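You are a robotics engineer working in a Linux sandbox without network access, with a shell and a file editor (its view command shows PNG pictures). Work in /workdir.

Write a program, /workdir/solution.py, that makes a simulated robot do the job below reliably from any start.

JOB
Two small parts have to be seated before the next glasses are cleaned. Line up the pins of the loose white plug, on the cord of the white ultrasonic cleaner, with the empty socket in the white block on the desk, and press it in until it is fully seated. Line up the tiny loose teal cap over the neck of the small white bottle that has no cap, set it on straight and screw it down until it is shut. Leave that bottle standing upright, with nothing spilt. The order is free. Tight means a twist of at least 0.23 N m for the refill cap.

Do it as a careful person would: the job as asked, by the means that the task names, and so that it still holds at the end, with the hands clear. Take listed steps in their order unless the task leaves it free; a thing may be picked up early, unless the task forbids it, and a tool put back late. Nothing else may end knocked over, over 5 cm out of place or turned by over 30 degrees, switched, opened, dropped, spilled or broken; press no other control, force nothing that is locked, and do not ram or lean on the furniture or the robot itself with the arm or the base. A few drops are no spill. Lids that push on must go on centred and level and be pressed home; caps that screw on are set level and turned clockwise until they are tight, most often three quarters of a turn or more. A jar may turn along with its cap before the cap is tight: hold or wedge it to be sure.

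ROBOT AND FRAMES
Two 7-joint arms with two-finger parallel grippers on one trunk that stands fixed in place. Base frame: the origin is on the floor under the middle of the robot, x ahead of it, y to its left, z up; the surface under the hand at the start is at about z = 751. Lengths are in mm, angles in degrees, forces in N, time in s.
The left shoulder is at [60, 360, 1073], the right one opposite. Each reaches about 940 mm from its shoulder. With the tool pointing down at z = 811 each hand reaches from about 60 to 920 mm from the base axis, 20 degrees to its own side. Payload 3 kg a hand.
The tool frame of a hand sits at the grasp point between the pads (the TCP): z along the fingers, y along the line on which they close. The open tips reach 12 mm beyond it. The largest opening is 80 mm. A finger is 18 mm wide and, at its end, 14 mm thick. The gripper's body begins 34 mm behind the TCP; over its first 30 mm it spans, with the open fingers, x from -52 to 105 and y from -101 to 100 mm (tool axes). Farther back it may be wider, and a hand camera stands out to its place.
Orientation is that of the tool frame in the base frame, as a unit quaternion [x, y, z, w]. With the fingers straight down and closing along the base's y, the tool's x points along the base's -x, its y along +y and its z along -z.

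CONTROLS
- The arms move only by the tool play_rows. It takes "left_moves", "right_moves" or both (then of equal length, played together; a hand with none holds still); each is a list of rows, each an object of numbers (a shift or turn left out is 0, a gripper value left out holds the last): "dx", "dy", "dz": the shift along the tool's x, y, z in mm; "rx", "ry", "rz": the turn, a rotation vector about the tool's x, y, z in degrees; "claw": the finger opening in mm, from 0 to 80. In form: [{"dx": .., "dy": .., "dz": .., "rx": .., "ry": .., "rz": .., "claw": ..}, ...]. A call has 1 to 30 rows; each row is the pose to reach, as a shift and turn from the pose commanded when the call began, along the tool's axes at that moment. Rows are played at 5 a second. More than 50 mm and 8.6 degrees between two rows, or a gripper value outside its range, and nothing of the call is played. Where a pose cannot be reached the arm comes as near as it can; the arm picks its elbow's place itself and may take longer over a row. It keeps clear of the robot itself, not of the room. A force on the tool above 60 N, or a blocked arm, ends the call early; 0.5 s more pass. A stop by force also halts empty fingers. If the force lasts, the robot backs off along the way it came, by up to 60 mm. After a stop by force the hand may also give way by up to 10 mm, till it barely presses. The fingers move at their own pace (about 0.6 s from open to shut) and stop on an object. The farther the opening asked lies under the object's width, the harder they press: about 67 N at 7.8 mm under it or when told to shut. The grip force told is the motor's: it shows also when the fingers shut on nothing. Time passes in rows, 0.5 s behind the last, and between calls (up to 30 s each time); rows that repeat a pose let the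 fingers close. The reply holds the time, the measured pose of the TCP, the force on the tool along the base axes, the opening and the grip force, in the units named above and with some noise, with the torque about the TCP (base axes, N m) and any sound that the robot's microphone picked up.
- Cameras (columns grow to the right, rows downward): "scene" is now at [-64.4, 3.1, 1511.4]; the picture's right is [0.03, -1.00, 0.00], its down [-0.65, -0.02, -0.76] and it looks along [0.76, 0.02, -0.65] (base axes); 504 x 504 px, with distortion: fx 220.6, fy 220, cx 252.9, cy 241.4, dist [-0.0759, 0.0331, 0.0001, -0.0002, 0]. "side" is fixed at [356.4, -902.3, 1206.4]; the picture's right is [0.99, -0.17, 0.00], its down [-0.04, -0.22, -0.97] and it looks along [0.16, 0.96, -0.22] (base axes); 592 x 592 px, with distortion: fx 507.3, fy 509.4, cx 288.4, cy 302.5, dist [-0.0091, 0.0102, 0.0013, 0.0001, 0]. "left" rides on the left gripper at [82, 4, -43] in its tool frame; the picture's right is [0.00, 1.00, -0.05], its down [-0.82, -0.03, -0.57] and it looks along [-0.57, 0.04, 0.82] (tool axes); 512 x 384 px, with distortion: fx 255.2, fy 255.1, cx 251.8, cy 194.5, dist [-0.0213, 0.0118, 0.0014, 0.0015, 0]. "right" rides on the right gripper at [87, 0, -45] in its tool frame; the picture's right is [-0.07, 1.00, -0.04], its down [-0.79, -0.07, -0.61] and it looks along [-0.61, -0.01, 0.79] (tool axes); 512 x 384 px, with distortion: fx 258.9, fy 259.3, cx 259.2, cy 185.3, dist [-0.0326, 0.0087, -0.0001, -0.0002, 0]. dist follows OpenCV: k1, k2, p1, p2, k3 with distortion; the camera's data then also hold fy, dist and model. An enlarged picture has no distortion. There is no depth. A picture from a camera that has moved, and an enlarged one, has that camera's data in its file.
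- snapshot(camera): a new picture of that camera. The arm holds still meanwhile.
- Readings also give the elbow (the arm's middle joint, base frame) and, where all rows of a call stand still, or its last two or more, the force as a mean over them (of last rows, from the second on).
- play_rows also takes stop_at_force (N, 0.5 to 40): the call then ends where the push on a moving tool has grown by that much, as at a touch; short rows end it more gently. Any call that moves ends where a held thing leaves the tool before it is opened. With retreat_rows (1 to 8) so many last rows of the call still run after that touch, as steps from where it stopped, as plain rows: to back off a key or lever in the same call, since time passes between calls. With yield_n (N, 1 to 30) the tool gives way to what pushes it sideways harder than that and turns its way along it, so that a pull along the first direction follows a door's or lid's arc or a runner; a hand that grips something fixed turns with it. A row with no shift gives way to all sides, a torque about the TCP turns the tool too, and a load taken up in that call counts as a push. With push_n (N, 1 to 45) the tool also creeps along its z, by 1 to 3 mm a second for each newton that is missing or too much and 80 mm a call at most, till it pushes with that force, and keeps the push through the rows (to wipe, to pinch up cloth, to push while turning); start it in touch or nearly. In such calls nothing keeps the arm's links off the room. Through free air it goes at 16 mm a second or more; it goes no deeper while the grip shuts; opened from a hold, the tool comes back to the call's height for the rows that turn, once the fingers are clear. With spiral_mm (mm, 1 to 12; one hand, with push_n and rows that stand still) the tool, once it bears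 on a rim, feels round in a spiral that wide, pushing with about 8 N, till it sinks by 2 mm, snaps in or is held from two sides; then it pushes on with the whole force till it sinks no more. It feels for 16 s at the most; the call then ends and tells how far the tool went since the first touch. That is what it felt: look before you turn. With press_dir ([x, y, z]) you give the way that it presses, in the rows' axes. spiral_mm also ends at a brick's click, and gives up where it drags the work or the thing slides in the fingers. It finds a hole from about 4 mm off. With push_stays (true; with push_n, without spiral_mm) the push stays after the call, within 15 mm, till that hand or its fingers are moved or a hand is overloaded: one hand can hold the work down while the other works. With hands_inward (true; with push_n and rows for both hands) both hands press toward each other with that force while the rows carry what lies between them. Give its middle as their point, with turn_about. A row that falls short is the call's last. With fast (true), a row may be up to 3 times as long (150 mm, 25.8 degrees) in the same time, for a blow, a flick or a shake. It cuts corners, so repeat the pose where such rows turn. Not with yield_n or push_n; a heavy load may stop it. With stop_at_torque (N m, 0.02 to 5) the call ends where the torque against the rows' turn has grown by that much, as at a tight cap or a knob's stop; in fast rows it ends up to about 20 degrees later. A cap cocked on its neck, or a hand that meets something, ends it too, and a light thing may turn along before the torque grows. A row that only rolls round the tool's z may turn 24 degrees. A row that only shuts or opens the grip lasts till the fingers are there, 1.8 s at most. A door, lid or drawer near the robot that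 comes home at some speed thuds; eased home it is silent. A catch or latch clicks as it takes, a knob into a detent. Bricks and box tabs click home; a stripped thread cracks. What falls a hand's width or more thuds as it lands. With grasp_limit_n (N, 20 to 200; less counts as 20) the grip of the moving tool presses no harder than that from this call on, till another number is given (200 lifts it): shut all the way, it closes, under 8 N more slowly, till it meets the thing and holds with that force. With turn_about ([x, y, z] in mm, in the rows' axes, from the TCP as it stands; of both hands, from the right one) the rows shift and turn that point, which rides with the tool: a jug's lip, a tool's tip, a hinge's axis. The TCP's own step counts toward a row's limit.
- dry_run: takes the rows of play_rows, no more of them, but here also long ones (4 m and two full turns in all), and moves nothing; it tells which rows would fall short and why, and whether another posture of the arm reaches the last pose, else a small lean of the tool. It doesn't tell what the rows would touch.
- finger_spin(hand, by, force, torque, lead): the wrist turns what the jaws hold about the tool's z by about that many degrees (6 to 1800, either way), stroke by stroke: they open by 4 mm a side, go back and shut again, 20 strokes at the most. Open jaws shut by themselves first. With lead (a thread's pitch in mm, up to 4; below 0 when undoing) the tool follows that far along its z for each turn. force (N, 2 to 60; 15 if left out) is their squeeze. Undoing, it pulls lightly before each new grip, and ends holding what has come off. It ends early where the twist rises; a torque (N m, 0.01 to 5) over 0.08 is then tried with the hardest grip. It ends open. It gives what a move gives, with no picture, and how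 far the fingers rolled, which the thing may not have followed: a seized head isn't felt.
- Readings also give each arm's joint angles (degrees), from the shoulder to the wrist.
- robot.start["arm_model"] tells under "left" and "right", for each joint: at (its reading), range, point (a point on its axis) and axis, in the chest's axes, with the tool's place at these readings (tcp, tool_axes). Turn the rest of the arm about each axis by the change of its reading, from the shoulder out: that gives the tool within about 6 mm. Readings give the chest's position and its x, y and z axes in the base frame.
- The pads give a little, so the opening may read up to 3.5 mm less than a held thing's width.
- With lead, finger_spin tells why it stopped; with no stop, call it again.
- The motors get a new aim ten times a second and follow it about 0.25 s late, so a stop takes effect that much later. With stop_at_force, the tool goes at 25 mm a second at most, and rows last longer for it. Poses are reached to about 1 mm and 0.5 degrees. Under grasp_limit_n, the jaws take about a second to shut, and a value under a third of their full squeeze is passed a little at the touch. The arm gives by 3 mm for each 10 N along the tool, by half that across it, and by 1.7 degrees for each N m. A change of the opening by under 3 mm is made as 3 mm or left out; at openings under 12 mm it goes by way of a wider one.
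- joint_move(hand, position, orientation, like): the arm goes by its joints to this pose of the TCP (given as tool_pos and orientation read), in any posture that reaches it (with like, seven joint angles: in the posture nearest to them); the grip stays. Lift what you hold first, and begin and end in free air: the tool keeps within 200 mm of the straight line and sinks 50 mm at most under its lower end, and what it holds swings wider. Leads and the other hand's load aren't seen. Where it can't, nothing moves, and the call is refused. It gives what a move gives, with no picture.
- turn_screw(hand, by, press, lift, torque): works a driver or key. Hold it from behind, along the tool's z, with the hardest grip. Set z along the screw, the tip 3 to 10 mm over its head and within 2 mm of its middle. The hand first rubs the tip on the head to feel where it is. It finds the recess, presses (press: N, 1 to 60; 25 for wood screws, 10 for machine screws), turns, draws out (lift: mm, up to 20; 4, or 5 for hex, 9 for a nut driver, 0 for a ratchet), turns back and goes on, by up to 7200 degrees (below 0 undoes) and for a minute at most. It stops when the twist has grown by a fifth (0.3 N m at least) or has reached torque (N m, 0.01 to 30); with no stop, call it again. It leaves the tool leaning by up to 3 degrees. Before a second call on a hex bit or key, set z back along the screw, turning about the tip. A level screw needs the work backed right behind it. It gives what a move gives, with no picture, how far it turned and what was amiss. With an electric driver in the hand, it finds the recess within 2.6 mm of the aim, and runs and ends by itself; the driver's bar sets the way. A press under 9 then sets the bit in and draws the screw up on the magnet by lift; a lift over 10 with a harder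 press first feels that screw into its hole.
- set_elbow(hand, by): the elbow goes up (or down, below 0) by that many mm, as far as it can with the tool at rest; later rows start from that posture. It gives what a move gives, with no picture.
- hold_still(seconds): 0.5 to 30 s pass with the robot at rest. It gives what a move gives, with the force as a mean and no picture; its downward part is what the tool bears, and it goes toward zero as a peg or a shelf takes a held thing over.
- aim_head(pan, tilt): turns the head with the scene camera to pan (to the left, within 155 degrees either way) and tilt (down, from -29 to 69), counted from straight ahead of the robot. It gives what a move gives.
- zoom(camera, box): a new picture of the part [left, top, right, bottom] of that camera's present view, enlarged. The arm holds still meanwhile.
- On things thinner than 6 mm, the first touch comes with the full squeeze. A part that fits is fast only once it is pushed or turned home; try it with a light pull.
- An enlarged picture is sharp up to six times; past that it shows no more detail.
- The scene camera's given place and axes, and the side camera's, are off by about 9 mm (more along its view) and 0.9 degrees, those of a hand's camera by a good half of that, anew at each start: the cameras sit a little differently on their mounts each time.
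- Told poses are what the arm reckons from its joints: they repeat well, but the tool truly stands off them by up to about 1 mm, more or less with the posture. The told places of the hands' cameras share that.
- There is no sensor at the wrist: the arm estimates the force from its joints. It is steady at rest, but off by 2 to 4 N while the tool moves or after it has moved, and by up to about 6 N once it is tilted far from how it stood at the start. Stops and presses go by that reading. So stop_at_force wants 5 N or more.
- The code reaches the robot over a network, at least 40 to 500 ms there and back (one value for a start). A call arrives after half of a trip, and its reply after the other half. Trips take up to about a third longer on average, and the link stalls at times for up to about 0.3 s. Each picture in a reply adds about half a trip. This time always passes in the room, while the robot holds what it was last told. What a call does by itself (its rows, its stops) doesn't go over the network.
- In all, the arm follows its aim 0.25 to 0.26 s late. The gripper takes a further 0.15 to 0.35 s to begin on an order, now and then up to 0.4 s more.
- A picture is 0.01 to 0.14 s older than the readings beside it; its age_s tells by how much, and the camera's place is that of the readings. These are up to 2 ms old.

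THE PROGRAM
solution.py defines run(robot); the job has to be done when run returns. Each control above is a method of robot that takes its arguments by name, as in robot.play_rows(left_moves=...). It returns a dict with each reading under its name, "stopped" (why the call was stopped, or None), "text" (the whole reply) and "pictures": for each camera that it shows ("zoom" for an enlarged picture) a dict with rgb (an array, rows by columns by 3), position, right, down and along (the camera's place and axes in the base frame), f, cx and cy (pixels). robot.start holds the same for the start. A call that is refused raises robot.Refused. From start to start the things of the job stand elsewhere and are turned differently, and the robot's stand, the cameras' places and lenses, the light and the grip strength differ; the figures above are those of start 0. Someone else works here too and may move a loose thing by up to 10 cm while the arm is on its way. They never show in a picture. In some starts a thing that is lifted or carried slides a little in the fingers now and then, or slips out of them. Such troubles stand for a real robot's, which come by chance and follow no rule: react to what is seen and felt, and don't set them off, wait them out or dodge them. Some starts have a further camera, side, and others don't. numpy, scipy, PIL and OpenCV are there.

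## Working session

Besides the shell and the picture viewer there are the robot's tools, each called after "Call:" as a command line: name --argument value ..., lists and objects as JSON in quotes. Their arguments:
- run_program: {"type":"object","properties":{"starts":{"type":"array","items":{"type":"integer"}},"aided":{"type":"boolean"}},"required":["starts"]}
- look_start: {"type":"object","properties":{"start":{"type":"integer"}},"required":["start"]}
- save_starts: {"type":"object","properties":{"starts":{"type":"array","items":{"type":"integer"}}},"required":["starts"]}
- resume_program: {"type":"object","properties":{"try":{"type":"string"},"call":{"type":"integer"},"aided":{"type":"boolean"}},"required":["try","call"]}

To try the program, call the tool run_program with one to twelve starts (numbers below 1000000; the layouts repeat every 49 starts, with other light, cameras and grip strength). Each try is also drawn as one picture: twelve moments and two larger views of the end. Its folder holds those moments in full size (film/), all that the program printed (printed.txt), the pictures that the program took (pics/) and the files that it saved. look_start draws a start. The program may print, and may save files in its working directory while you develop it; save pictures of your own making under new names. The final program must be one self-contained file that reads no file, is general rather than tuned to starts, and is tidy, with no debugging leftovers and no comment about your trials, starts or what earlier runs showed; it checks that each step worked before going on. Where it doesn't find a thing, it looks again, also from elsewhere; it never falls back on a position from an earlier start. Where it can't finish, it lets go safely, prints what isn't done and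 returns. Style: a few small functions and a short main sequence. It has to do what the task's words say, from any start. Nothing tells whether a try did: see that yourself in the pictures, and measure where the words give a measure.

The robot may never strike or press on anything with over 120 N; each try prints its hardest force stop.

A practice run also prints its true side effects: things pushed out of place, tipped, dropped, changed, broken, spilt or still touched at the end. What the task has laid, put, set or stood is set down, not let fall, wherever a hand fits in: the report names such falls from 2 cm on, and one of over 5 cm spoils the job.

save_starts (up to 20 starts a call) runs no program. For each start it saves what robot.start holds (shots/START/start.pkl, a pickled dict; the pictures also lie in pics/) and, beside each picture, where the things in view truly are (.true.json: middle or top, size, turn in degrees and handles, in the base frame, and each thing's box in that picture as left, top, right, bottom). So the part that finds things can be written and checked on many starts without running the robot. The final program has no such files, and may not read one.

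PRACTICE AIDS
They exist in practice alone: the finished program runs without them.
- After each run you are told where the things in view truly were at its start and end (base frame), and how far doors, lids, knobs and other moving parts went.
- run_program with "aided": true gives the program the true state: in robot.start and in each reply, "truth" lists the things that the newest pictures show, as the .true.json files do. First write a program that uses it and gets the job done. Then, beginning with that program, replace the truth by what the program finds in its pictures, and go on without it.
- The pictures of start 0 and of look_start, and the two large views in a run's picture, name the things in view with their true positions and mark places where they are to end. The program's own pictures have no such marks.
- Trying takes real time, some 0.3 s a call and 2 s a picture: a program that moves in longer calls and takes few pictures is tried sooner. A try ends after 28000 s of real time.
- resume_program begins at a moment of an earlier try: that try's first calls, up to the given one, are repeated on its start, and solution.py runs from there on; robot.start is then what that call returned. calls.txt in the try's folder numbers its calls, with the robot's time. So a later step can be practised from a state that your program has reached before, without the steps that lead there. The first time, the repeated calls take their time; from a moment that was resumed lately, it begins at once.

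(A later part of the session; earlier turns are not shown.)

```bash
cd /workdir && cat src/h_plug.py src/i_plugging.py src/j_main.py
```

```text
# ---------------------------------------------------------------- the plug

def seat_of(room, spin):
    """The plug's pose in the socket: cord down with a spin of 0, cord up with 180."""
    return room.desk @ pose((-11.5, 0, 80), (0, 0, -90)) @ pose(turn=(90, 0, 0)) @ pose(turn=spin * UP)


def about(point, turn):
    """The motion that turns things about a point, by a rotation vector."""
    return pose(point, turn) @ pose(-point)


def coil(hand, cord):
    """The turn of an upright hand at that place that would take the coils out of the cord: its writhe, undone."""
    far = np.outer(np.geomspace(3, 3000, 150), UP)
    line = np.r_[hand + far[::-1], np.linspace(hand, cord[0] + 10 * UP, 10)[:-1],
                 cord + np.linspace(10 * UP, 0, len(cord)), cord[-1] - far]
    steps, apart = np.gradient(line, axis=0), line[:, None] - line
    return -np.degrees(((np.cross(steps[:, None], steps) * apart).sum(2) / (length(apart) ** 3 + 1)).sum() / 2)


def unwinding(room, plug, cord, beside):
    """The turn about the vertical that undoes the cord's coils and points it at the robot.

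    beside tells where the hand comes down, as the cord may arch right over the plug.
    """
    turns = np.arange(-720, 721, 360) - bearing(plug[:3, 1] @ room.desk[:3, :3])
    return turns[abs(turns - coil(apply(plug, (beside, 0, 0)), cord)).argmin()]


def way_in(grasp, aside=0):
    """Poses that bring the hand down beside a grasp and then over to it, so that a finger pushes the cord away."""
    return [grasp @ pose((0, aside, -100)), grasp @ pose((0, aside, -32)), grasp]


def hindrance(arm, grasp, cord, claw):
    """How badly the hand gets into the cord, or its fingertips into other things, on the way to a grasp."""
    gap, height = arm.cell.room.clearance(apply(grasp, [[(0, side * (claw / 2 + 7), 2) for side in (1, -1)]]), 11, ())
    swept = np.concatenate([apply(inverse(grasp), cord) + back * UP for back in range(0, 100, 6)])
    centres, radii = arm.kin.hand_spheres(claw)
    depths = (radii + 5 - cdist(swept, centres)).reshape(17, -1).max(1)
    return depths.clip(0).sum() / (claw - 12) + max(0, 4 - gap[0], 6 - height[0])


def sidesteps(grasp, cord):
    """How far to either side of a grasp the hand has to come down, for the cord never to get between its fingers."""
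    x, y, z = apply(inverse(grasp), cord[12:]).T
    passing, reach = (abs(x) < 11) & (z < 12), PLUG_CLAW / 2 + 14
    if (abs(y[passing & (z > -26)]) < reach - 3).any():
        return set()
    free = [aside for aside in range(-24, 25, 4) if (abs(y[passing & (z <= -26)] - aside) > reach + 3).all()]
    return {min(side, key=abs) for side in ([a for a in free if a <= 0], [a for a in free if a >= 0]) if side}


def side_grasps(plug, slants):
    """Ways to take the plug by its sides: tool pose, the plug's pose in the hand, and merit.

    The closing fingers swivel the plug square to them, but they do not roll it.
    """
    level = np.clip(np.degrees(np.arctan(plug[2, 0] / plug[2, 2])), -22, 22)
    for swivel, roll in itertools.product((0, 12, -12, 22, -22), {0, level * (abs(level) > 10)}):
        for slant, way_round in itertools.product(slants, (1, -1)):
            grip = pose(turn=(0, roll, 0)) @ tool_pose((0, 0, 0), 90 * way_round, -slant * way_round) @ pose(-7 * UP)
            yield about(plug[:3, 3], swivel * UP) @ plug @ grip, inverse(grip), -(abs(swivel) / 25 + abs(roll) / 16) ** 2


def end_grasps(plug):
    """The same for taking it by its ends, with a finger's tip or edge next to the cord."""
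    face = np.mgrid[-13:14, :1, -7:8].reshape(3, -1).T
    for slant, way_round, back in itertools.product(range(0, 360, 12), (0, 180), ((0, 0, -19.5), (16, 0, -10), (-16, 0, -10))):
        grip = tool_pose(2 * UP, way_round, slant) @ pose(back)
        covered = (abs(apply(inverse(grip), face)[:, ::2] - (0, 3)) < 9).all(1).sum()
        if covered > 25:
            yield plug @ grip, inverse(grip), covered / 40 - 3.5


def reaches(cell, grasps, plug, cord):
    """For those of the grasps that keep clear of the cord: the way in, the plug's pose in the hand, merit and unwinding."""
    turns = {side: unwinding(cell.room, plug, cord, 20 * side) for side in (-1, 0, 1)}
    for grasp, held, merit in grasps:
        if grasp[2, 2] < 0 and cell.right.hand_gaps([[grasp]], PLUG_CLAW)[0] > 3:
            for aside in sidesteps(grasp, cord):
                way = way_in(grasp, aside)
                yield (way, held, merit - hindrance(cell.right, grasp, cord, PLUG_CLAW) - (aside / 14) ** 2,
                       turns[np.sign(round(apply(inverse(plug) @ way[1], -20 * UP)[0] / 24))])


def shows_pins(arm, held):
    """Whether the hand's camera sees the pins of a plug held like that."""
    return unit(apply(inverse(held), arm.mount[:3, 3]))[2] < 0.5


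def elbow_room(room, spot):
    """The merit of a spot in the desk frame, by its distance from the bottle."""
    return min(0, length(np.subtract(spot, room.boxes["bottle"][0])) - 170) / 30


def twirl(room, grasp, places, turn):
    """Poses of the upright hand at these places of the desk frame, turning evenly on the way."""
    headings = heading_of(grasp) + np.linspace(0, turn, len(places))
    return pose(apply(room.desk, places), np.outer(headings, UP)) * (1, -1, -1, 1)


def swings(room, grasp, turn):
    """Ways, with their merits, to turn the hand over the open desk. A cord still coiled bears no pull.

    A wide turn to the right can also be spared, by drawing the coil up and out into a twist.
    """
    here = (inverse(room.desk) @ grasp)[:3, 3] * (1, 1, 0)
    for spot, early, short in itertools.product(SWING_SPOTS, (0, 0.5, 1), (0, 40, 80)):
        places = np.linspace(here + early * (spot - here), spot, 4)
        pull = max(0, length(places[0] - CORD_OUTLET) - length(here - CORD_OUTLET))
        yield (twirl(room, grasp, places + 85 * UP, turn - np.clip(turn, -short, short)),
               elbow_room(room, spot) - pull / 30 - short / 200 - abs(turn) / 400)
    if turn < -120:
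        places = (-220, 150, 100), (-225, 165, 300), (-215, 75, 245), (-170, 10, 170)
        yield twirl(room, grasp, places, turn + 360), elbow_room(room, (-220, 150, 0)) - 2


def plan_plugging(cell, plug, cord):
    """A plan that takes the plug, swings it round over the open desk and brings it to the socket, or None."""
    room, routes, merits = cell.room, [], []
    ways_round = {0: side_grasps(plug, range(10, 70, 8)), 180: side_grasps(plug, range(-48, 9, 8))}
    for spin, grasps in ways_round.items():
        for way, held, merit, turn in reaches(cell, grasps, plug, cord):
            lift, ends = shifted(way[2], 20 * UP), [seat_of(room, spin) @ pose(out * UP) @ inverse(held) for out in (50, 11)]
            merit += shows_pins(cell.right, held) / 3 - 2 * (ends[0][2, 2] + 0.6) ** 2 - spin / 180 * max(1, turn / 70)
            for swing, ease in swings(room, way[2], turn - spin):
                routes.append([*way, lift, *swing, *ends])
                merits.append(merit + ease)
    return cell.right.choose(routes, 44, merits, margin=20, least=3)


def standing(plug):
    """The plug's pose when it stands on its pins and its cord, at the same place."""
    return pose(plug[:3, 3], (bearing(plug[:3, 1]) - 90) * UP) @ pose(turn=(22, 0, 0))


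def way_down(room, rest, held):
    """Poses that set the held plug on the desk, turned like rest and under it, and take the hand away."""
    put = shifted(rest, (room.desk[2, 3] + 1 - apply(rest, np.concatenate(PLUG))[:, 2].min()) * UP) @ inverse(held)
    put[2, 3] = max(put[2, 3], room.desk[2, 3] + 15)
    return [shifted(put, 15 * UP), put, put @ pose(-75 * UP)]


def resting_places(room, plug, cord):
    """Poses on the open desk that the springy cord will put up with, and their merits.

    They lie on an arc round the cleaner, with the plug turned a little out of its coil and its pins down.
    """
    turn, moved = min(unwinding(room, plug, cord, beside) for beside in (-15, 15)), []
    for arc in range(-70, 50, 12):
        left, right = np.clip(turn - arc - 225, 0, 70), np.clip(turn - arc + 200, -40, 0)
        place = about(cord[-1], arc * UP) @ about(cord[72], left * UP) @ about(cord[5], right * UP) @ plug
        spot, wound = (inverse(room.desk) @ place)[:3, 3], max(0, turn - arc - left - 240)
        moved.append((place, elbow_room(room, spot) - (length(spot - (-190, 100, 25)) / 80) ** 2 - wound / 20))
    for place, merit in sorted(moved, key=lambda pair: -pair[1])[:3]:
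        upright = standing(place)
        for rest in (*between(place, upright, (0, 0.3, 0.6, 1)), *upright @ pose(turn=np.outer((-40, -20, 20), (1, 0, 0)))):
            yield rest, merit - length(turn_of(inverse(upright) @ rest)) / 20


def plan_shifting(cell, plug, cord):
    """A plan that lays the plug where it is easier to take, or None."""
    places, routes, merits = list(resting_places(cell.room, plug, cord)), [], []
    for way, held, merit, _ in reaches(cell, (*side_grasps(plug, range(0, 360, 10)), *end_grasps(plug)), plug, cord):
        for rest, room_there in places:
            routes.append([*way, shifted(way[2], 15 * UP), *way_down(cell.room, rest, held)])
            merits.append(merit + room_there)
    return best_plan(arm.choose(routes, PLUG_CLAW, merits, margin=20, least=3) for arm in cell.arms)


def is_hooked(plug, cord):
    """Whether the cord doubles back right over the plug."""
    x, y, z = apply(inverse(plug), cord[:70]).T
    return ((abs(x) < 20) & (y > -10) & (z > 10)).any()


def plan_stretching(cell, plug, cord):
    """A plan that turns the plug out of its cord's curl, stretches that till it gives, and lays it back; or None."""
    room, routes, merits = cell.room, [], []
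    grasps = reaches(cell, (*side_grasps(plug, range(-40, 70, 10)), *end_grasps(plug)), plug, cord)
    for way, held, merit, turn in sorted(grasps, key=lambda grasp: -grasp[2])[:25]:
        turn, here = np.fmod(turn - 110, 360), (inverse(room.desk) @ way[2])[:3, 3] * (1, 1, 0)
        for spot, early, x in itertools.product(SWING_SPOTS, (0, 0.7), (-160, -190)):
            swing = twirl(room, way[2], [*np.linspace(here + early * (spot - here), spot, 3) + 85 * UP, (x, -35, 70)], turn)
            ease = elbow_room(room, spot) + elbow_room(room, (x, 0, 0)) - early / 2
            for back, erect in itertools.product((70, 50, 90), (1, 0.6, 0.2)):
                turned = pose(room.at(x, 30, 0), (turn - np.sign(turn) * back) * UP) @ pose(turn=turn_of(plug))
                rest, = between(turned, standing(turned), [erect])
                routes.append([*way, shifted(way[2], 15 * UP), *swing, *way_down(room, rest, held)])
                merits.append(merit + ease + erect - abs(back - 70) / 40)
    return best_plan(arm.choose(routes, PLUG_CLAW, merits, margin=20, least=3) for arm in cell.arms)


def plan_dragging(cell, cord):
    """A plan that draws the plug by its cord, in an arc round the cleaner, out to the open desk, or None."""
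    outlet, routes, merits = cell.room.at(*CORD_OUTLET), [], []
    arc = bearing(cell.room.at(-195, 100, 0) - outlet) - bearing(cord[0] - outlet)
    for k, skew, way_round, lean in itertools.product(range(12, 70, 6), (0, 20, -20), (0, 180), range(-50, 51, 10)):
        grasp = tool_pose(cord[k], bearing(cord[k + 3] - cord[k - 3]) + skew + way_round, lean)
        rise = max(0, cell.room.desk[2, 3] + 4.5 - apply(grasp, [(9, 0, 12), (-9, 0, 12)])[:, 2].min())
        drawn = [about(outlet, arc * share * UP) @ shifted(grasp, rise * UP) for share in (0, 1 / 3, 2 / 3, 1)]
        routes.append([drawn[0] @ pose(-75 * UP), *drawn, drawn[-1] @ pose(-75 * UP)])
        merits.append(-hindrance(cell.right, drawn[0], cord, CORD_CLAW) - k / 50 - abs(skew) / 40 - rise / 4)
    return best_plan(arm.choose(routes, CORD_CLAW, merits, margin=20, least=3) for arm in cell.arms)


def reach_for_plug(plan, plug):
    """Follow the plan as far as its grasp, looking at the plug twice on the way in case it has moved."""
    _, arm, route, _ = begin([plan])
    arm.grip(PLUG_CLAW)
    seen = plug
    for stops in ([route[1], route[2] @ pose(-32 * UP)], [route[2]]):
        share, seen = fit(PLUG, seen, [arm.view(seen[:3, 3], 55)], (3, 3, 1, 4, 4, 4), (10, 7, 5, 4, 3, 2, 1.5, 1.5))
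        moved = (seen @ inverse(plug) @ route[2] - route[2])[:3, 3] * (1, 1, 0)
        log('  confirm plug', round(share,2), (seen - plug)[:3, 3], turn_of(inverse(plug) @ seen))  # DEBUG
        if share < 0.55 or length(moved) > 15:
            arm.move(route[0], 15)
            raise Failed("the plug is no longer where it was seen")
        for stop in stops:
            arm.approach(shifted(stop, moved))


def take_plug(arm, plug):
    """Close the fingers on the plug. Where they jam askew on its corners, turn them a little nearer to square."""
    arm.grip(0)
    if arm.read("finger_gap") > PLUG_WIDTH + 4:
        skew = (bearing(plug[:3, 1]) - heading_of(arm.tool) + 45) % 90 - 45
        arm.grip(PLUG_CLAW)
        arm.approach(about(arm.tool[:3, 3], 9 * np.sign(skew) * UP) @ arm.tool)
    arm.take(PLUG_WIDTH)


def shift_plug(plan, plug):
    """Lay the plug elsewhere, and let it go little by little so that its cord does not fling it."""
    _, arm, route, _ = plan
    reach_for_plug(plan, plug)
    try:
        take_plug(arm, plug)
        arm.put_down(route[3:-1])
        for claw in np.arange(arm.read("finger_gap"), PLUG_CLAW, 3.5)[1:]:
            arm.grip(claw)
    finally:
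        arm.withdraw(PLUG_CLAW + 6, 75)


def drag_plug(plan):
    _, arm, route, _ = begin([plan])
    arm.grip(CORD_CLAW)
    arm.approach(route[1])
    try:
        arm.take(CORD_WIDTH, 30)
        arm.carry(route[2:-1])
    finally:
        arm.withdraw(CORD_CLAW, 75)


def plug_in_hand(arm, held):
    """The plug's pose in the hand, by a look whether it has tipped or slid. A roll shows only by the pins."""
    view, pins = arm.view((arm.tool @ held)[:3, 3], 42), shows_pins(arm, held)
    guesses = [shifted(arm.tool, -slide * UP) @ pose(turn=(0, tip, 0)) @ held @ pose(turn=(0, roll, 0))
               for slide, tip, roll in itertools.product((0, 10, 20), (0, 15, -15), {0, 14 * pins, -14 * pins})]
    share, seen = best_fit(fit(PLUG, guess, [view], (0.5, 3, 3, 5, 4 * pins, 1), (6, 5, 4, 3, 2, 1.5, 1.2, 1))
                           for guess in guesses)
    plug = arm.tool @ held; d = inverse(plug) @ seen; log('  in hand', round(share,2), d[:3, 3], turn_of(d)); store('hand', view=pack(view), plug=plug, seen=seen, truth=tr().get(PN[0]), gap=arm.read('finger_gap'), tool=arm.tool)  # DEBUG
    if share < 0.62:
        raise Failed("the plug has slid in the fingers")
    return inverse(arm.tool) @ seen if share > 0.78 else held


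def enter_socket(arm, held, seat):
    """Bring the pins of the held plug into the holes, far enough for it to stay there."""
    inward, outs = -seat[:3, 2], np.array([4, 8, 11, 14])

    def gap():
        return (inverse(seat) @ arm.tool @ held)[2, 3]

    for _ in range(3):
        held = plug_in_hand(arm, held)
        plan = arm.choose([[seat @ pose(k * UP) @ inverse(held) for k in (50, 27, out)] for out in outs], 44, -outs / 2, seeds=())
        if not plan:
            raise Failed("the plug has turned in the fingers")
        ready, near, home = plan.route
        arm.settle(near)
        show(arm, '  near', PN + ['socket'])  # DEBUG
        arm.move(home, 2, stop_at_force=8)
        show(arm, '  touch %.1f' % gap(), PN)  # DEBUG
        if gap() > 15.5:
            arm.press(inward, 15, spiral_mm=5)
            show(arm, '  spiral %.1f' % gap(), PN)  # DEBUG
        if gap() < 15.5 and arm.holds():
            arm.move(shifted(arm.tool, (home - arm.tool)[:3, 3] @ inward * inward), 2, stop_at_force=15)
            show(arm, '  in %.1f' % gap(), PN)  # DEBUG
            return
        arm.carry([ready])
    raise Failed("the pins did not find the holes")


def insert_plug(plan, plug):
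    """Carry the plug to the socket and leave it sticking there; failing that, lay it back."""
    _, arm, route, _ = plan
    seat = seat_of(arm.cell.room, 0 if (route[-1] @ inverse(route[2]) @ plug)[2, 1] > 0 else 180)
    reach_for_plug(plan, plug)
    try:
        take_plug(arm, plug)
        arm.carry(route[3:-1])
        try:
            enter_socket(arm, inverse(route[-2]) @ seat @ pose(50 * UP), seat)
        except Failed:
            arm.put_down(route[-2:1:-1])
            raise
    finally:
        arm.withdraw(PLUG_CLAW, 70)


def bring_plug(cell):
    """Lay the plug where it can be taken to the socket, if need be, and stick it in. Each round settles for less."""
    for bar in (-1.5, -3, -4.5, -6):
        plug, cord = find_plug(cell)
        cell.right.park()
        direct = plan_plugging(cell, plug, cord)
        if direct and direct.worth > bar:
            return insert_plug(direct, plug)
        shift = is_hooked(plug, cord) and plan_stretching(cell, plug, cord) or plan_shifting(cell, plug, cord)
        if shift and shift.worth > 3 * bar:
            shift_plug(shift, plug)
        elif drag := plan_dragging(cell, cord):
            drag_plug(drag)
    raise Failed("the plug could not be laid within reach")


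def press_plug(cell):
    """Press the plug home with the tips of the shut fingers, in small steps till it has snapped in."""
    room, routes, merits = cell.room, [], []
    inward = room.desk[:3, 0]
    for lean, heading, way_round in itertools.product((85, 75, 65), (0, 15, -15, 30), (1, -1)):
        tip = room.desk @ tool_pose((-23, 0, 80), heading + 90 - 90 * way_round, lean * way_round) @ pose(-12 * UP)
        routes.append([shifted(tip, ahead * inward) for ahead in (-60, 1)])
        merits.append(-((90 - lean) / 20) ** 2 - (heading / 20) ** 2 + way_round / 4)
    _, arm, route, _ = begin([arm.choose(routes, 0, merits, margin=20, least=3) for arm in cell.arms])
    log('  press with', arm.side, brief(route[0])); gap = lambda: (route[1] - arm.tool)[:3, 3] @ inward - 3  # DEBUG
    arm.grip(0, 20)
    try:
        arm.move(shifted(route[1], -16 * inward), 3, stop_at_force=6)
        show(arm, '  touch %.1f' % gap(), PN)  # DEBUG
        for _ in range(50):
            stopped = arm.play([pose(1.3 * inward @ arm.tool[:3, :3])])
            show(arm, '  press %.1f' % gap(), PN)  # DEBUG
            if stopped or -arm.read("wrist_force") @ inward > (30 if "snap" in cell.sounds else 50):
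                return
            if (arm.tool - route[1])[:3, 3] @ inward > 4:
                raise Failed("the plug is not in the socket")
    finally:
        arm.move(route[0], 10)
        show(arm, '  after', PN + ['socket'])  # DEBUG
        arm.grip(80)


def socket_is_empty(cell):
    cell.park()
    holes = cell.room.at(0, 0, 80)
    return find_holes(cell.view(holes, 70), holes[2]) is not None


def plug_in(cell):
    find_bottle(cell)
    if socket_is_empty(cell):
        cell.sounds = ""
        cell.room.boxes.pop("cord", None)
        bring_plug(cell)
    press_plug(cell)
    cell.room.boxes["cord"] = [(-165, 110, 0), (-60, 290, 90)]
    if "snap" not in cell.sounds or socket_is_empty(cell):
        raise Failed("the plug did not go home")


# ---------------------------------------------------------------- the job

def persist(step, cell, tries):
    """Try the step till it works; tells whether it did."""
    for count in range(tries):
        cell.variety = min(0.15 * count, 0.6)
        try:
            step(cell)
            return True
        except Failed as trouble:
            print(f"{step.__name__}, try {count + 1}: {trouble}")
            log('TROUBLE', step.__name__, trouble); dump()  # DEBUG
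    return False


def run(robot):
    cell = Cell(robot)
    ready = persist(survey, cell, 3)
    if not (ready and persist(plug_in, cell, 12)):
        print("Not done: the plug is not seated in the socket.")
    if not (ready and persist(shut_bottle, cell, 10)):
        print("Not done: the cap is not screwed tight on the bottle.")
    persist(Cell.park, cell, 3)
```

```bash
cd /workdir && cat src/d_view.py src/e_fit.py src/f_find.py
```

```text
# ---------------------------------------------------------------- pictures

class View:
    """A picture with its camera."""

    def __init__(self, picture, correction=np.eye(4)):
        self.rgb = cv2.GaussianBlur(np.asarray(picture["rgb"], np.float32), (0, 0), 1)
        axes = np.array([picture[name] for name in ("right", "down", "along")]).T
        self.pose = pose(picture["position"], turn_of(axes)) @ correction
        self.focal, self.middle = picture["f"], np.array([picture["cx"], picture["cy"]])
        self.size = np.array(self.rgb.shape[1::-1])
        self.tones = 3 * self.rgb - 2 * self.rgb.mean(2, keepdims=True)

    def project(self, points):
        local = apply(inverse(self.pose), points)
        return self.middle + self.scale(points)[..., None] * local[..., :2]

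    def rays(self, pixels):
        return unit(np.insert(pixels - self.middle, 2, self.focal, -1)) @ self.pose[:3, :3].T

    def on_level(self, pixels, height):
        eye, rays = self.pose[:3, 3], self.rays(pixels)
        return eye + rays * (height - eye[2]) / rays[..., 2:]

    def scale(self, point):
        """Pixels to the mm at that point."""
        return self.focal / np.maximum(apply(inverse(self.pose), point)[..., 2], 20)

    def disc(self, height, width):
        """A filter kernel of that width in mm, for things at that height in the middle of the picture."""
        size = int(width * self.scale(self.on_level(self.size / 2, height))) | 1
        return cv2.getStructuringElement(cv2.MORPH_ELLIPSE, (size, size))


def circle(radius, height=0.0):
    angles = np.linspace(0, 2 * np.pi, 48, endpoint=False)
    return np.c_[radius * np.cos(angles), radius * np.sin(angles), np.full(48, height)]


def sample(image, pixels):
    return cv2.remap(image, pixels.astype(np.float32), None, cv2.INTER_LINEAR, borderMode=cv2.BORDER_REPLICATE)


def find_holes(view, height):
    """Pixels of the socket's left and right hole: a pair of black dots on a wide, light ground."""
    grey = view.rgb.mean(2)
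    ground = cv2.morphologyEx(grey, cv2.MORPH_CLOSE, view.disc(height, 10))
    dark = 0.65 - grey / (ground + 1)
    labels, count = ndimage.label(dark > 0)
    dots = np.reshape(ndimage.center_of_mass(dark, labels, range(1, count + 1)), (-1, 2))[:, ::-1]
    places = view.on_level(dots, height)
    best, found = 0.45, None
    for pair in np.argwhere(length(places[:, None] - places - (0, 19, 0)) < 6):
        around = places[pair].mean(0) + np.r_[circle(3), circle(19)][:, ::-1]
        light = sample(grey, view.project(around[None]))
        contrast = (light.min() - sample(grey, dots[None, pair]).max()) / (light.max() + 10)
        if contrast > best:
            best, found = contrast, dots[pair]
    return found


def calibrate(sights, desk):
    """From sights of the holes (camera, view, pixels): the desk frame and how each camera really sits."""
    spreads = {"scene": [5, 5, 11, 0.6, 0.6, 0.6], "left": [3, 3, 7, 0.3, 0.3, 0.3], "right": [3, 3, 7, 0.3, 0.3, 0.3]}

    def unpack(x):
        errors = x[4:].reshape(3, 6) * list(spreads.values())
        return desk @ pose(x[:3], x[3] * UP), dict(zip(spreads, pose(errors[:, :3], errors[:, 3:])))

    def misses(x):
        frame, corrections = unpack(x)
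        holes, found = apply(frame, [(0, 9.5, 80), (0, -9.5, 80)]), [x[4:]]
        for camera, view, pixels in sights:
            local = apply(inverse(view.pose @ corrections[camera]), holes)
            a, b = (pixels - view.middle) * local[:, 2:] / view.focal - local[:, :2]
            found += [(a + b) / 0.8, (a - b) * view.scale(holes[0]) / 0.15]
        return np.concatenate(found)

    calibrate.n = len(sights)  # DEBUG
    return unpack(least_squares(misses, np.zeros(22), loss="soft_l1", f_scale=2).x)


# ---------------------------------------------------------------- shapes and their outlines

def turned(*profile):
    """Points of a body of revolution, from pairs of radius and height."""
    return np.concatenate([circle(*ring) for ring in profile])


def rounded_box(size, radius):
    ball = unit(np.array(list(itertools.product((-1, -0.4, -0.01, 0.01, 0.4, 1), repeat=3))))
    return np.sign(ball) * (np.array(size) / 2 - radius) + radius * ball


# A shape is a list of convex parts. The origin is under the cap and the bottle, and in the plug's middle.
CAP = [turned((12.2, 0), (12.2, 14), (11.4, 15.2))]
BOTTLE = [turned((19.5, 0), (22.1, 2.6), (22.1, 75.5), (19, 84.3), (9.7, 91)), turned((9.7, 90), (9.7, 104))]
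PLUG = [rounded_box((35, 39, 23), 4), apply(pose(2 * UP, (90, 0, 0)), turned((5.2, 18.5), (5.2, 34))),
        *(turned((2.3, -11), (2.3, -29), (1.1, -31)) + (x, 0, 0) for x in (-9.5, 9.5))]


def outline(shape, place, view):
    """Points on the shape's silhouette, their pixels, and the outward directions there in the picture."""
    points, normals, hulls = [], [], []
    for part in shape:
        part = apply(place, part)
        ring = cv2.convexHull(view.project(part).astype(np.float32), returnPoints=False)[:, 0]
        corners = part[np.r_[ring, ring[0]]]
        pixels = view.project(corners)
        sides = np.diff(pixels, axis=0)
        outward = unit(sides[:, ::-1] * (1, -1))
        run = np.r_[0, length(sides).cumsum()]
        stops = np.arange(0, run[-1], view.scale(place[:3, 3]))
        points.append(np.array([np.interp(stops, run, values) for values in corners.T]).T)
        normals.append(outward[np.searchsorted(run, stops, "right") - 1])
        hulls.append((outward, (outward * pixels[1:]).sum(1)))
    points, normals = np.concatenate(points), np.concatenate(normals)
    pixels = view.project(points)
    shown = ((pixels > 5) & (pixels < view.size - 5)).all(1)
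    for outward, levels in hulls:
        shown &= (pixels @ outward.T - levels).max(1) > -0.1
    return points[shown], pixels[shown], normals[shown]


def edges(shape, place, view, reach):
    """For each outline point: how a change of pose moves it, the way to the nearby edge, its blur and its strength."""
    points, pixels, normals = outline(shape, place, view)
    if not len(points):
        return np.zeros((0, 9))
    ways, scale = np.linspace(-reach, reach, 31), view.scale(points)[:, None]
    line = pixels[:, None] + (ways * scale)[..., None] * normals[:, None]
    ahead, behind = (sample(view.tones, line + side * normals[:, None]) for side in (1.5, -1.5))
    change = length(ahead - behind) / (length(ahead + behind).mean(1, keepdims=True) + 100)
    odds = (change * np.exp(-(ways / reach) ** 2) + 1e-4) ** 4
    odds /= odds.sum(1, keepdims=True)
    way = odds @ ways
    rays = view.rays(pixels) @ view.pose[:3, :3]
    across = np.c_[normals, -(normals * rays[:, :2]).sum(1) / rays[:, 2]] @ view.pose[:3, :3].T @ place[:3, :3]
    swing = np.radians(np.cross(apply(inverse(place), points), across))
    return np.c_[across, swing, way, odds @ ways ** 2 - way ** 2, np.tanh(change.max(1) / 0.04) ** 2]


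def fit(shape, place, views, freedom, reaches=(8, 6, 4, 3, 2, 1.5, 1, 1, 0.7)):
    """Move the shape till its outline lies on edges. Gives the share of it that does, and the pose.

    freedom tells how far it may shift along and turn about each of its axes in one round.
    """
    for reach in reaches:
        found = np.concatenate([edges(shape, place, view, reach) for view in views])
        J, (way, blur, strength) = found[:, :6] * freedom, found[:, 6:].T
        weighted = J.T * strength / (blur + way ** 2 + (reach / 3) ** 2) / 5
        step = np.linalg.solve(weighted @ J + np.eye(6), weighted @ way) * freedom
        place = place @ pose(step[:3], step[3:])
    return Fit((strength * (abs(way) < reach / 2)).sum() / (len(way) + 1), place)


def best_fit(fits):
    return max(fits, key=lambda found: found.share)


def standouts(view, feet, colour, radius, height):
    """The three of these feet on which a cylinder of that size best stands out by its colour."""
    signal = np.log(view.rgb + 25) @ np.float32(colour)
    away = unit((feet - view.pose[:3, 3]) * (1, 1, 0))[:, None]
    axis, across = feet[:, None] + np.outer(np.linspace(0, height, 8), UP), np.cross(away, UP)

    def contrast(points, outward):
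        inside, outside = (sample(signal, view.project(points + r * outward)) for r in (radius - 5, radius + 5))
        return np.tanh((inside - outside) / 0.15)

    sides = np.minimum(contrast(axis, across), contrast(axis, -across))
    votes = np.c_[sides, contrast(axis[:, :1], -away), contrast(axis[:, -1:], away)].sum(1)
    for _ in range(3):
        best = feet[votes.argmax()]
        votes[length(feet - best) < 50] = -np.inf
        yield best


# ---------------------------------------------------------------- finding things

def survey(cell):
    """Find the socket, and with it the desk frame and the true seats of the cameras."""
    for arm in cell.arms:
        arm.move(arm.rest)
    height = 751 + 80
    for pan, y in ((0, -170), (-20, -400), (10, 100)):
        cell.turn_head(pan, 45)
        view = cell.view((870, y, height), 260)
        holes = find_holes(view, height)
        if holes is not None:
            break
    else:
        raise Failed("the socket was not found")
    sights = [("scene", view, holes)]
    cell.room.desk = pose(view.on_level(holes, height).mean(0) - 80 * UP)
    cell.room.boxes["unknown"] = [(-620, -80, 0), (-220, 600, 110)]
    for arm in (cell.right, cell.left):
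        for side, slope, distance, roll in ((180, 35, 400, 180), (180, 22, 250, 180), (205, 35, 260, 260),
                                            (155, 35, 260, 100), (180, 45, 230, 20)):
            target = cell.room.at(0, 0, 80)
            if arm.aim(target, side, slope, distance, (roll, roll - 30, roll + 30)):
                view = arm.view(target, 70)
                holes = find_holes(view, target[2])
                if holes is not None:
                    sights.append((arm.side, view, holes))
                    cell.room.desk, corrections = calibrate(sights, cell.room.desk)
        arm.park()
        if sum(sight[0] == arm.side for sight in sights) < 2:
            raise Failed("the socket could not be seen from near by")
    cell.corrections = corrections
    cell.turn_head(0, 45)


def spots(cell, low, high, *looks):
    """Where a thing may stand in a part of the desk, with the camera that shows it: the head's, then a hand's."""
    feet = apply(cell.room.desk, np.mgrid[low[0]:high[0]:4, low[1]:high[1]:4, :1].reshape(3, -1).T)
    cell.park()
    for camera, side in ((cell, None), (cell.right, 250), (cell.right, 130)):
        if side is None or camera.aim(feet.mean(0), side, 60, 480):
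            for foot in standouts(camera.view(feet.mean(0), (high[1] - low[1]) / 2), feet, *looks):
                yield camera, foot


def measure(camera, shape, foot, rise=4):
    """The fit of an upright thing that stands near that point; rise is how far its height may be off."""
    height = shape[-1][:, 2].max()
    view = camera.view(foot + height / 2 * UP, 35 + height / 2.5)
    place = fit(shape, pose(foot), [view], (8, 8, 0, 0, 0, 0), (18, 14, 10, 7, 5)).place
    return fit(shape, place, [view], (4, 4, rise, 0, 0, 0), (4, 3, 2, 1.5, 1.5, 1.2, 1.2, 1.2))


def find_bottle(cell):
    """The foot of the bottle that stands in front of the cleaner, and whether the cap is on it."""
    for name in ("unknown", "bottle"):
        cell.room.boxes.pop(name, None)
    for camera, foot in spots(cell, (-630, -100), (-210, 610), WHITE, 22, 76):
        share, place = measure(camera, BOTTLE, foot, rise=0)
        if share > 0.65:
            foot = place[:3, 3]
            cell.room.note_bottle(foot)
            view = camera.view(foot + 90 * UP, 60)
            top, body = np.log(sample(view.rgb, view.project(foot + np.outer((104, 50), UP))[None])[0] + 25) @ TEAL
            return foot, top - body > 0.15
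    raise Failed("no standing bottle was found")


def fit_cap(views, middle):
    """The pose of the loose cap, whichever way up it lies. Its open end shows a rim around a hollow."""
    guesses = [pose(middle, spin * UP) @ pose(turn=(tip, 0, 0)) for spin, tip in ((0, 0), (0, 90), (60, 90), (120, 90))]
    share, cap = best_fit(fit(CAP, guess @ pose(-7.6 * UP), views, (5, 5, 5, 10, 10, 0), (14, 10, 7, 5, 4, 3, 2, 1.5, 1.5, 1.5))
                          for guess in guesses)
    ends = (cap, cap @ pose(15.2 * UP, (180, 0, 0)))
    view, k = min(itertools.product(views, (0, 1)), key=lambda pair: unit(pair[0].pose[:3, 3] - middle) @ ends[pair[1]][:3, 2])
    rings = sample(view.rgb[..., 1], view.project(apply(ends[k], [circle(radius) for radius in (7, 9.5, 10.5, 11.5)])))
    fit_cap.hollow = np.median(rings[0] / rings.max(0))  # DEBUG
    return Fit(share, ends[k] if np.median(rings[0] / rings.max(0)) < 0.87 else ends[1 - k])


def find_cap(cell):
    arm = cell.right
    for _, foot in spots(cell, (-630, -200), (-100, 610), TEAL, 12, 15):
        place = foot + 9 * UP
        views = [arm.view(place, 40) for side in (235, 180, 125) if arm.aim(place, side, 45, 260)]
        if len(views) > 1:
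            share, cap = fit_cap(views, place)
            if share > 0.7:
                return cap
    raise Failed("the cap was not found")


def confirm(arm, shape, foot, slack):
    """The exact foot of a thing, by a look from the hand just before it is touched."""
    share, place = measure(arm, shape, foot)
    if share < 0.6 or length(place[:3, 3] - foot) > slack:
        raise Failed("a thing is no longer where it was seen")
    return place[:3, 3]


def whiteness(view):
    """A picture in which the plug and its cord stand out from the mat, its print and the desk."""
    return np.log(view.rgb + 0.4 * view.rgb.mean()) @ np.float32((0.55, 1, -0.55))


def cord_votes(view, height, hidden):
    """For each pixel, from -1 to 1, how much it looks like a part of the cord or may hide one."""
    vote = np.tanh(cv2.morphologyEx(whiteness(view), cv2.MORPH_TOPHAT, view.disc(height, 16)) / 0.12 - 0.8)
    for part in hidden:
        cv2.fillConvexPoly(vote, cv2.convexHull(np.int32(view.project(part))), 0.5)
    vote[[0, -1]] = vote[:, [0, -1]] = 0
    return vote


def trace_cord(room, views, plug=None):
    """The cord's course from the plug, or else from the cleaner, by a beam search in steps of 10 mm."""
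    outlet = room.at(*CORD_OUTLET)
    if plug is None:
        cords, hidden = RNG.normal(outlet, (10, 10, 2), (800, 1, 3)) + [(-3, 9, 0), (0, 0, 0)], []
    else:
        cords, hidden = apply(plug, [[(0, -24, 2), (0, -34, 2)]]), [apply(plug, PLUG[0] * 1.1)]
    votes, scores = [cord_votes(view, room.desk[2, 3] + 50, hidden) for view in views], np.zeros(len(cords))
    for rest in range(CORD_LENGTH, 0, -10):
        parents = RNG.integers(len(cords), size=30000)
        last = unit(cords[parents, -1] - cords[parents, -2])
        ahead = unit(RNG.normal(last, 0.35))
        points = cords[parents, -1:] + ahead[:, None] * [[3.3], [6.7], [10]]
        tips, height = points[:, -1], points[:, -1, 2] - room.desk[2, 3]
        scores = scores[parents] - 3 * length(ahead - last) ** 2 - 7 * length(ahead - last) ** 6
        scores -= np.maximum(-height, height / 300) + 4 * room.at_block(tips)
        if hidden:
            scores -= np.maximum(0, length(tips - outlet) - rest - 50) + np.maximum(0, 19 - length(tips - plug[:3, 3]))
        for vote, view in zip(votes, views):
            pixels = view.project(cords)
            fresh = (length(pixels[:, :-3] - pixels[:, -1:]) > 7 * view.scale(cords[:, -1:])).all(1)
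            scores += np.minimum(sample(vote, view.project(points)).min(1), fresh[parents]) * 4 / len(views)
        order = np.argsort(-scores)
        keep = order[np.sort(np.unique(tips[order] // 4 @ (1, 1e3, 1e6), return_index=True)[1])[:800]]
        cords, scores = np.concatenate([cords[parents[keep]], tips[keep, None]], 1), scores[keep]
    trace_cord.score = scores[0]  # DEBUG
    return ndimage.gaussian_filter1d(ndimage.zoom(cords[0], (3, 1), order=1), 2, axis=0, mode="nearest")


def spot_plug(room, views):
    """About where the plug is: the white lump to which the cord leads from the cleaner."""
    end = trace_cord(room, views)[-4]
    places = RNG.normal((*end[:2], room.desk[2, 3] + 25), (40, 40, 5), (9000, 3))
    votes = -(length(places - end) / 130) ** 2 - room.at_block(places)
    for view in views:
        rings = (view.project(places[:, None] + circle(radius) @ view.pose[:3, :3].T) for radius in (9, 36))
        inside, around = (np.sort(sample(whiteness(view), ring)) for ring in rings)
        votes += np.tanh((inside[:, 16] - around[:, 32]) / 0.2) / len(views)
    return places[votes.argmax()]


def fit_plug(room, views, middle):
    """The pose of the plug that lies near that point, whichever way round."""
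    def rated(guess):
        share, place = fit(PLUG, guess, views, (5, 5, 5, 10, 10, 10), (6, 5, 4, 3, 2, 1.5, 1.2))
        lowest = apply(place, np.concatenate(PLUG))[:, 2].min() - room.desk[2, 3] - 1
        return Fit(share + place[2, 2] / 50 - max(0, abs(lowest) - 4) / 60, place)

    if len(views) < 2:
        raise Failed("the plug could not be seen from two sides")
    guesses = pose(RNG.normal(middle, 4, (50, 3)), RNG.normal(0, 90, (50, 3)))
    best = best_fit(fit(PLUG[:1], guess, views, (5, 5, 5, 12, 12, 12), (16, 12, 10, 8, 6, 5, 4, 3, 3)) for guess in guesses)
    flips = pose(turn=Rotation.create_group("O").as_rotvec(degrees=True))
    for changes in (flips, pose(RNG.normal(0, 2, (16, 3)), RNG.normal(0, 12, (16, 3))), flips):
        best = best_fit(rated(guess) for guess in (best.place, *best.place @ changes))
    fit_plug.last = best  # DEBUG
    if best.share < 0.7:
        raise Failed("the plug was not found")
    return best.place


def find_plug(cell):
    """The pose of the loose plug, and the course of its cord from there."""
    arm, room = cell.right, cell.room
    cell.park()
    middle, swing = room.at(-130, 150, 40), RNG.normal(0, 30 * cell.variety)
    near, wide = [], [cell.view(middle, 240)]
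    wide += [arm.view(middle, 220) for side in (135, 240) if arm.aim(middle, side + swing, 40, 430)]
    place = spot_plug(room, wide)
    for side, slope in ((250, 45), (190, 75), (185, 40), (125, 50)):
        if arm.aim(place, side + swing, slope, 300):
            near.append(arm.view(place, 70))
            wide.append(arm.view((2 * place + room.at(*CORD_OUTLET)) / 3, 200))
    closer = spot_plug(room, wide)
    plug = fit_plug(room, near, closer if length(closer - place) < 70 else place)
    return plug, trace_cord(room, wide, plug)
```

```bash
cd /workdir && cat src/g_cap.py; cat dev/tidy.sh dev/mk.sh dev/t9.py dev/ed.py dev/pa.sh
```

```text
# ---------------------------------------------------------------- the cap

def hook(arm, held, mouth, heading, turn):
    """Catch the neck with one side of the cap's rim, level the cap and lower it; tells whether it sank on."""
    def at(out, depth, tilt):
        rim = pose(mouth, heading * UP) @ pose((10.3 + out, 0, -depth), (0, tilt, 0))
        return rim @ pose((-10.3, 0, 0), (turn - heading) * UP) @ inverse(held)

    def sunk():
        return mouth[2] - (arm.tool @ held)[2, 3]

    arm.settle(at(2.8, -6, 18))
    path = ((2.8, -2, 18), (2.8, 2, 18), (2.8, 2, 18), (0, 2, 18), (-1.5, 2, 18), (-2.2, 2.3, 12), (-2.8, 2.6, 6),
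            (-3.3, 3, 0), (-3.3, 3, 0))
    before = arm.read("wrist_force")[2]
    arm.play([inverse(arm.tool) @ at(*step) for step in path])
    if arm.read("wrist_force")[2] - before < 6:
        arm.move(at(-2, 13, 0), 2, stop_at_force=7)
    if 1.3 < sunk() < 6:
        arm.move(at(-2, 13, 0), 2, stop_at_force=10)
    return sunk() > 4


def seat_cap(arm, held, bottle, heading):
    """Set the held cap on the neck, each new try at a slightly different turn. A bottle that comes up with it is capped."""
    home = bottle
    arm.carry([tool_pose(bottle + 150 * UP, heading)])
    for turn in (0, 10, -10, 5, -5, 15, 2, 12, -8, 7, -3, -13):
        bottle = confirm(arm, BOTTLE, bottle, 25)
        cap = arm.tool @ held
        cap = fit(CAP, cap, [arm.view(cap[:3, 3], 30)], (0.1, 0.3, 3, 0, 0.5, 0), (6, 4, 3, 2, 1.5, 1)).place
        held = inverse(arm.tool) @ cap
        towards_home = heading if (bottle - home) @ arm.tool[:3, 0] > -6 else heading + 180
        if hook(arm, held, bottle + 104 * UP, towards_home, turn):
            return
        arm.carry([tool_pose(bottle + 150 * UP, heading)])
        if measure(arm, BOTTLE, bottle + 34 * UP, rise=0.3).share > 0.7:
            return arm.put_down([tool_pose(bottle + 105 * UP, heading)])
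    raise Failed("the cap did not go on the neck")


def set_cap(plan, cap, bottle):
    """Pick the upright cap up and set it on the bottle."""
    _, arm, route, _ = begin([plan])
    heading = heading_of(route[0])
    arm.grip(50)
    arm.approach(tool_pose(confirm(arm, CAP, cap, 25) + 60 * UP, heading))
    grasp = tool_pose(confirm(arm, CAP, cap, 25) + 16 * UP, heading)
    arm.approach(grasp)
    try:
        arm.take(24.4)
        arm.carry([shifted(grasp, 125 * UP)])
        seat_cap(arm, inverse(tool_pose(16 * UP, heading)), bottle, heading)
    except Failed:
        if arm.holds():
            arm.put_down([shifted(arm.tool, 25 * UP), shifted(grasp, 125 * UP), grasp])
        raise
    finally:
        arm.withdraw(50, 110)


def rearrange_cap(cell, cap, bottle):
    """Move the cap to an open spot and, unless it is upright, tip it about a quarter turn towards that."""
    middle, axis = apply(cap, 7.6 * UP), cap[:3, 2]
    middle[2] = max(apply(cap, CAP[0])[:, 2].min(), cell.room.desk[2, 3]) + 17.5
    headings = range(0, 360, 20) if abs(axis[2]) > 0.7 else [bearing(axis)]
    moves = [(h + a, lean, lean) for h in headings for a in (0, 180) for lean in (0, 30, 45)]
    if axis[2] < 0.7:
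        moves += [move for h in headings for low in (-28, -23, -18) for move in ((h, low, 48), (h + 180, 48, low))]
    places = [cell.room.at(-400, y, 17.5) for y in range(-80, 300, 40)]
    place = min((p for p in places if length(p - bottle) > 190), key=lambda p: length(p - middle))
    routes, merits = [], []
    for (heading, first, last), swing in itertools.product(moves, (0, 70, -70, 140, -140)):
        pick, put = tool_pose(middle, heading, first), tool_pose(place, heading + swing, last)
        routes.append([shifted(T, z * UP) for T, z in ((pick, 110), (pick, 0), (pick, 20), (put, 20), (put, 0))])
        merits.append(abs(last - first) / 10 - abs(swing) / 200)
    _, arm, route, _ = begin([arm.choose(routes, 50, merits, margin=12) for arm in cell.arms])
    arm.grip(50)
    try:
        arm.approach(route[1])
        arm.take(24.4)
        arm.put_down(route[2:])
    finally:
        arm.grip(50)
        arm.move(shifted(arm.tool, 110 * UP), 20)


def put_cap_on(cell, bottle):
    """Bring the cap to where it can be taken from above, if need be, and set it on the bottle."""
    for _ in range(6):
        cap = find_cap(cell)
        cell.park()
        foot = cap[:3, 3]
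        stops = ((foot, 130, 0), (foot, 16, 0), (foot, 130, 0), (bottle, 150, 0), (bottle, 122, 18), (bottle, 122, -18))
        routes = [[tool_pose(p + z * UP, heading, lean) for p, z, lean in stops] for heading in range(0, 360, 20)]
        plan = cap[2, 2] > 0.9 and best_plan(arm.choose(routes, 50, margin=20, least=6) for arm in cell.arms)
        if plan:
            return set_cap(plan, foot, bottle)
        rearrange_cap(cell, cap, bottle)
    raise Failed("the cap could not be turned upright")


def plan_screwing(cell, bottle):
    """Plans for one hand to hold the bottle from the side and the other to turn the cap from across it."""
    holds = []
    for arm, heading in itertools.product(cell.arms, range(0, 360, 15)):
        grips = [tool_pose(bottle + z * UP, heading, lean) @ pose((0, 0, -3)) for lean, z in ((84, 62), (78, 57), (70, 50))]
        plan = arm.choose([[g @ pose((50, 0, -80)), g @ pose((10, 0, -55)), g] for g in grips], 70, margin=15, skip=["bottle"])
        holds += [plan] if plan else []
    options = list(itertools.product((50, 62), (245, 225, 205, 185, 165), (60, 30)))
    pairs = []
    for hold in sorted(holds, key=lambda plan: -plan.worth):
        routes = []
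        for lean, across, stroke in options:
            turn = [tool_pose(bottle + 108 * UP, heading_of(hold.route[0]) + across - a, lean) for a in (0, stroke)]
            routes.append([turn[0] @ pose((0, 0, -60)), *turn])
        beside = hold.postures[-1]
        turn = hold.arm.other.choose(routes, 40, [o[2] / 50 for o in options], 20, skip=["bottle"], beside=beside)
        pairs += [(hold, turn)] if turn else []
        if len(pairs) == 8:
            break
    if not pairs:
        raise Failed("there is no room for both hands at the bottle")
    return max(pairs, key=lambda pair: pair[0].worth + pair[1].worth)


def stroke(arm, turns, squeeze, enough):
    """Turn the cap by each of the turns till the twist is enough, and let go. Gives the twist that it bore."""
    def twist():
        return -arm.other.read("ft_torque")[2]

    arm.grip(0, squeeze)
    down, start = -arm.tool[2, :3], twist()
    for turn in turns:
        steps = [pose(turn=down * a) for a in np.linspace(0, turn, int(turn / 7) + 2)[1:]]
        arm.play(steps, **(dict(push_n=6, press_dir=down.tolist()) if turn > 5 else {}))
        if twist() - start > enough:
            break
    loaded = twist()
    arm.grip(40)
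    return min(loaded - start, loaded - twist())


def screw_cap(cell, seen):
    """Hold the bottle and turn the cap down till it has borne the twist twice."""
    hold, turn = plan_screwing(cell, seen)
    holder, arm = hold.arm, turn.arm
    sweep = length(turn_of(inverse(turn.route[1]) @ turn.route[2]))
    with contextlib.ExitStack() as afterwards:
        holder.grip(70)
        holder.travel(hold.postures[0])
        holder.move(shifted(hold.route[1], confirm(holder, BOTTLE, seen, 25) - seen), 15)
        afterwards.callback(holder.move, hold.route[0], 15)
        bottle = confirm(holder, BOTTLE, seen, 25)
        holder.approach(shifted(hold.route[2], bottle - seen))
        afterwards.callback(holder.withdraw, 70, 50)
        holder.take(43, 45)
        arm.grip(40)
        arm.travel(turn.postures[0])
        afterwards.callback(arm.park)
        grasp = shifted(turn.route[1], confirm(arm, CAP, bottle + 96 * UP, 9) - seen - 95 * UP)
        arm.approach(grasp)
        afterwards.callback(arm.withdraw, 40, 60)
        for _ in range(int(900 / sweep)):
            if stroke(arm, [sweep], 22, 1) > 0.1:
                arm.settle(grasp)
                if all(stroke(arm, [1] * 10, 45, 0.4) > 0.3 for _ in range(2)):
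                    return
            grasp = shifted(grasp, -sweep / 180 * UP)
            arm.settle(grasp)
    raise Failed("the cap did not become tight")


def shut_bottle(cell):
    bottle, capped = find_bottle(cell)
    if not capped:
        put_cap_on(cell, bottle)
        bottle, capped = find_bottle(cell)
    if not capped:
        raise Failed("the cap is not on the bottle")
    screw_cap(cell, bottle)
    if not find_bottle(cell)[1]:
        raise Failed("the cap came off again")


#!/bin/bash
cd /workdir; cat src/[a-y]_*.py | grep -v '# DEBUG' > solution.py; python -m pyflakes solution.py 2>/dev/null; wc -l solution.py
#!/bin/bash
# mk.sh test-file [src parts...]
cd /workdir; t=$1; cat src/[a-y]_*.py dev/aid.py $t > solution.py
_run=run
def run(robot):
    attempt(_run,robot); cell=CELL[0]
    if cell.room.desk is not None: cell.view(cell.room.at(-400,200,40),380)
    T=tr()
    if T: log('NOTE CAP',np.subtract(T['refill cap']['centre'],T['refill bottle']['centre']),'PLUG',np.subtract(T[PN[0]]['centre'],T['socket']['centre']))
    finish(cell)
import re
def sub(f,a,b):
    f='/workdir/src/'+f if '/' not in f else f
    s=open(f).read(); assert s.count(a)==1,(f,a,s.count(a)); open(f,'w').write(s.replace(a,b))
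def func(f,name,new):
    f='/workdir/src/'+f if '/' not in f else f
    s=open(f).read(); i=s.index('def %s('%name); m=re.compile(r'\n\n\n(?=\S)|\n*\Z').search(s,i); open(f,'w').write(s[:i]+new.strip('\n')+s[m.start():])

def drop(f,name):
    f='/workdir/src/'+f; s=open(f).read(); i=s.index('def %s('%name); m=re.compile(r'\n\n\n(?=\S)').search(s,i); open(f,'w').write(s[:i]+s[m.end():])
#!/bin/bash
export OMP_NUM_THREADS=1 OPENBLAS_NUM_THREADS=1; cd /workdir; n=$(( ($#+1)/2 ))
python dev/a.py "${@:1:$n}" > /tmp/o1 2>&1 & [ $# -gt 1 ] && python dev/a.py "${@:$((n+1))}" > /tmp/o2 2>&1; wait; cat /tmp/o1; [ $# -gt 1 ] && cat /tmp/o2
```

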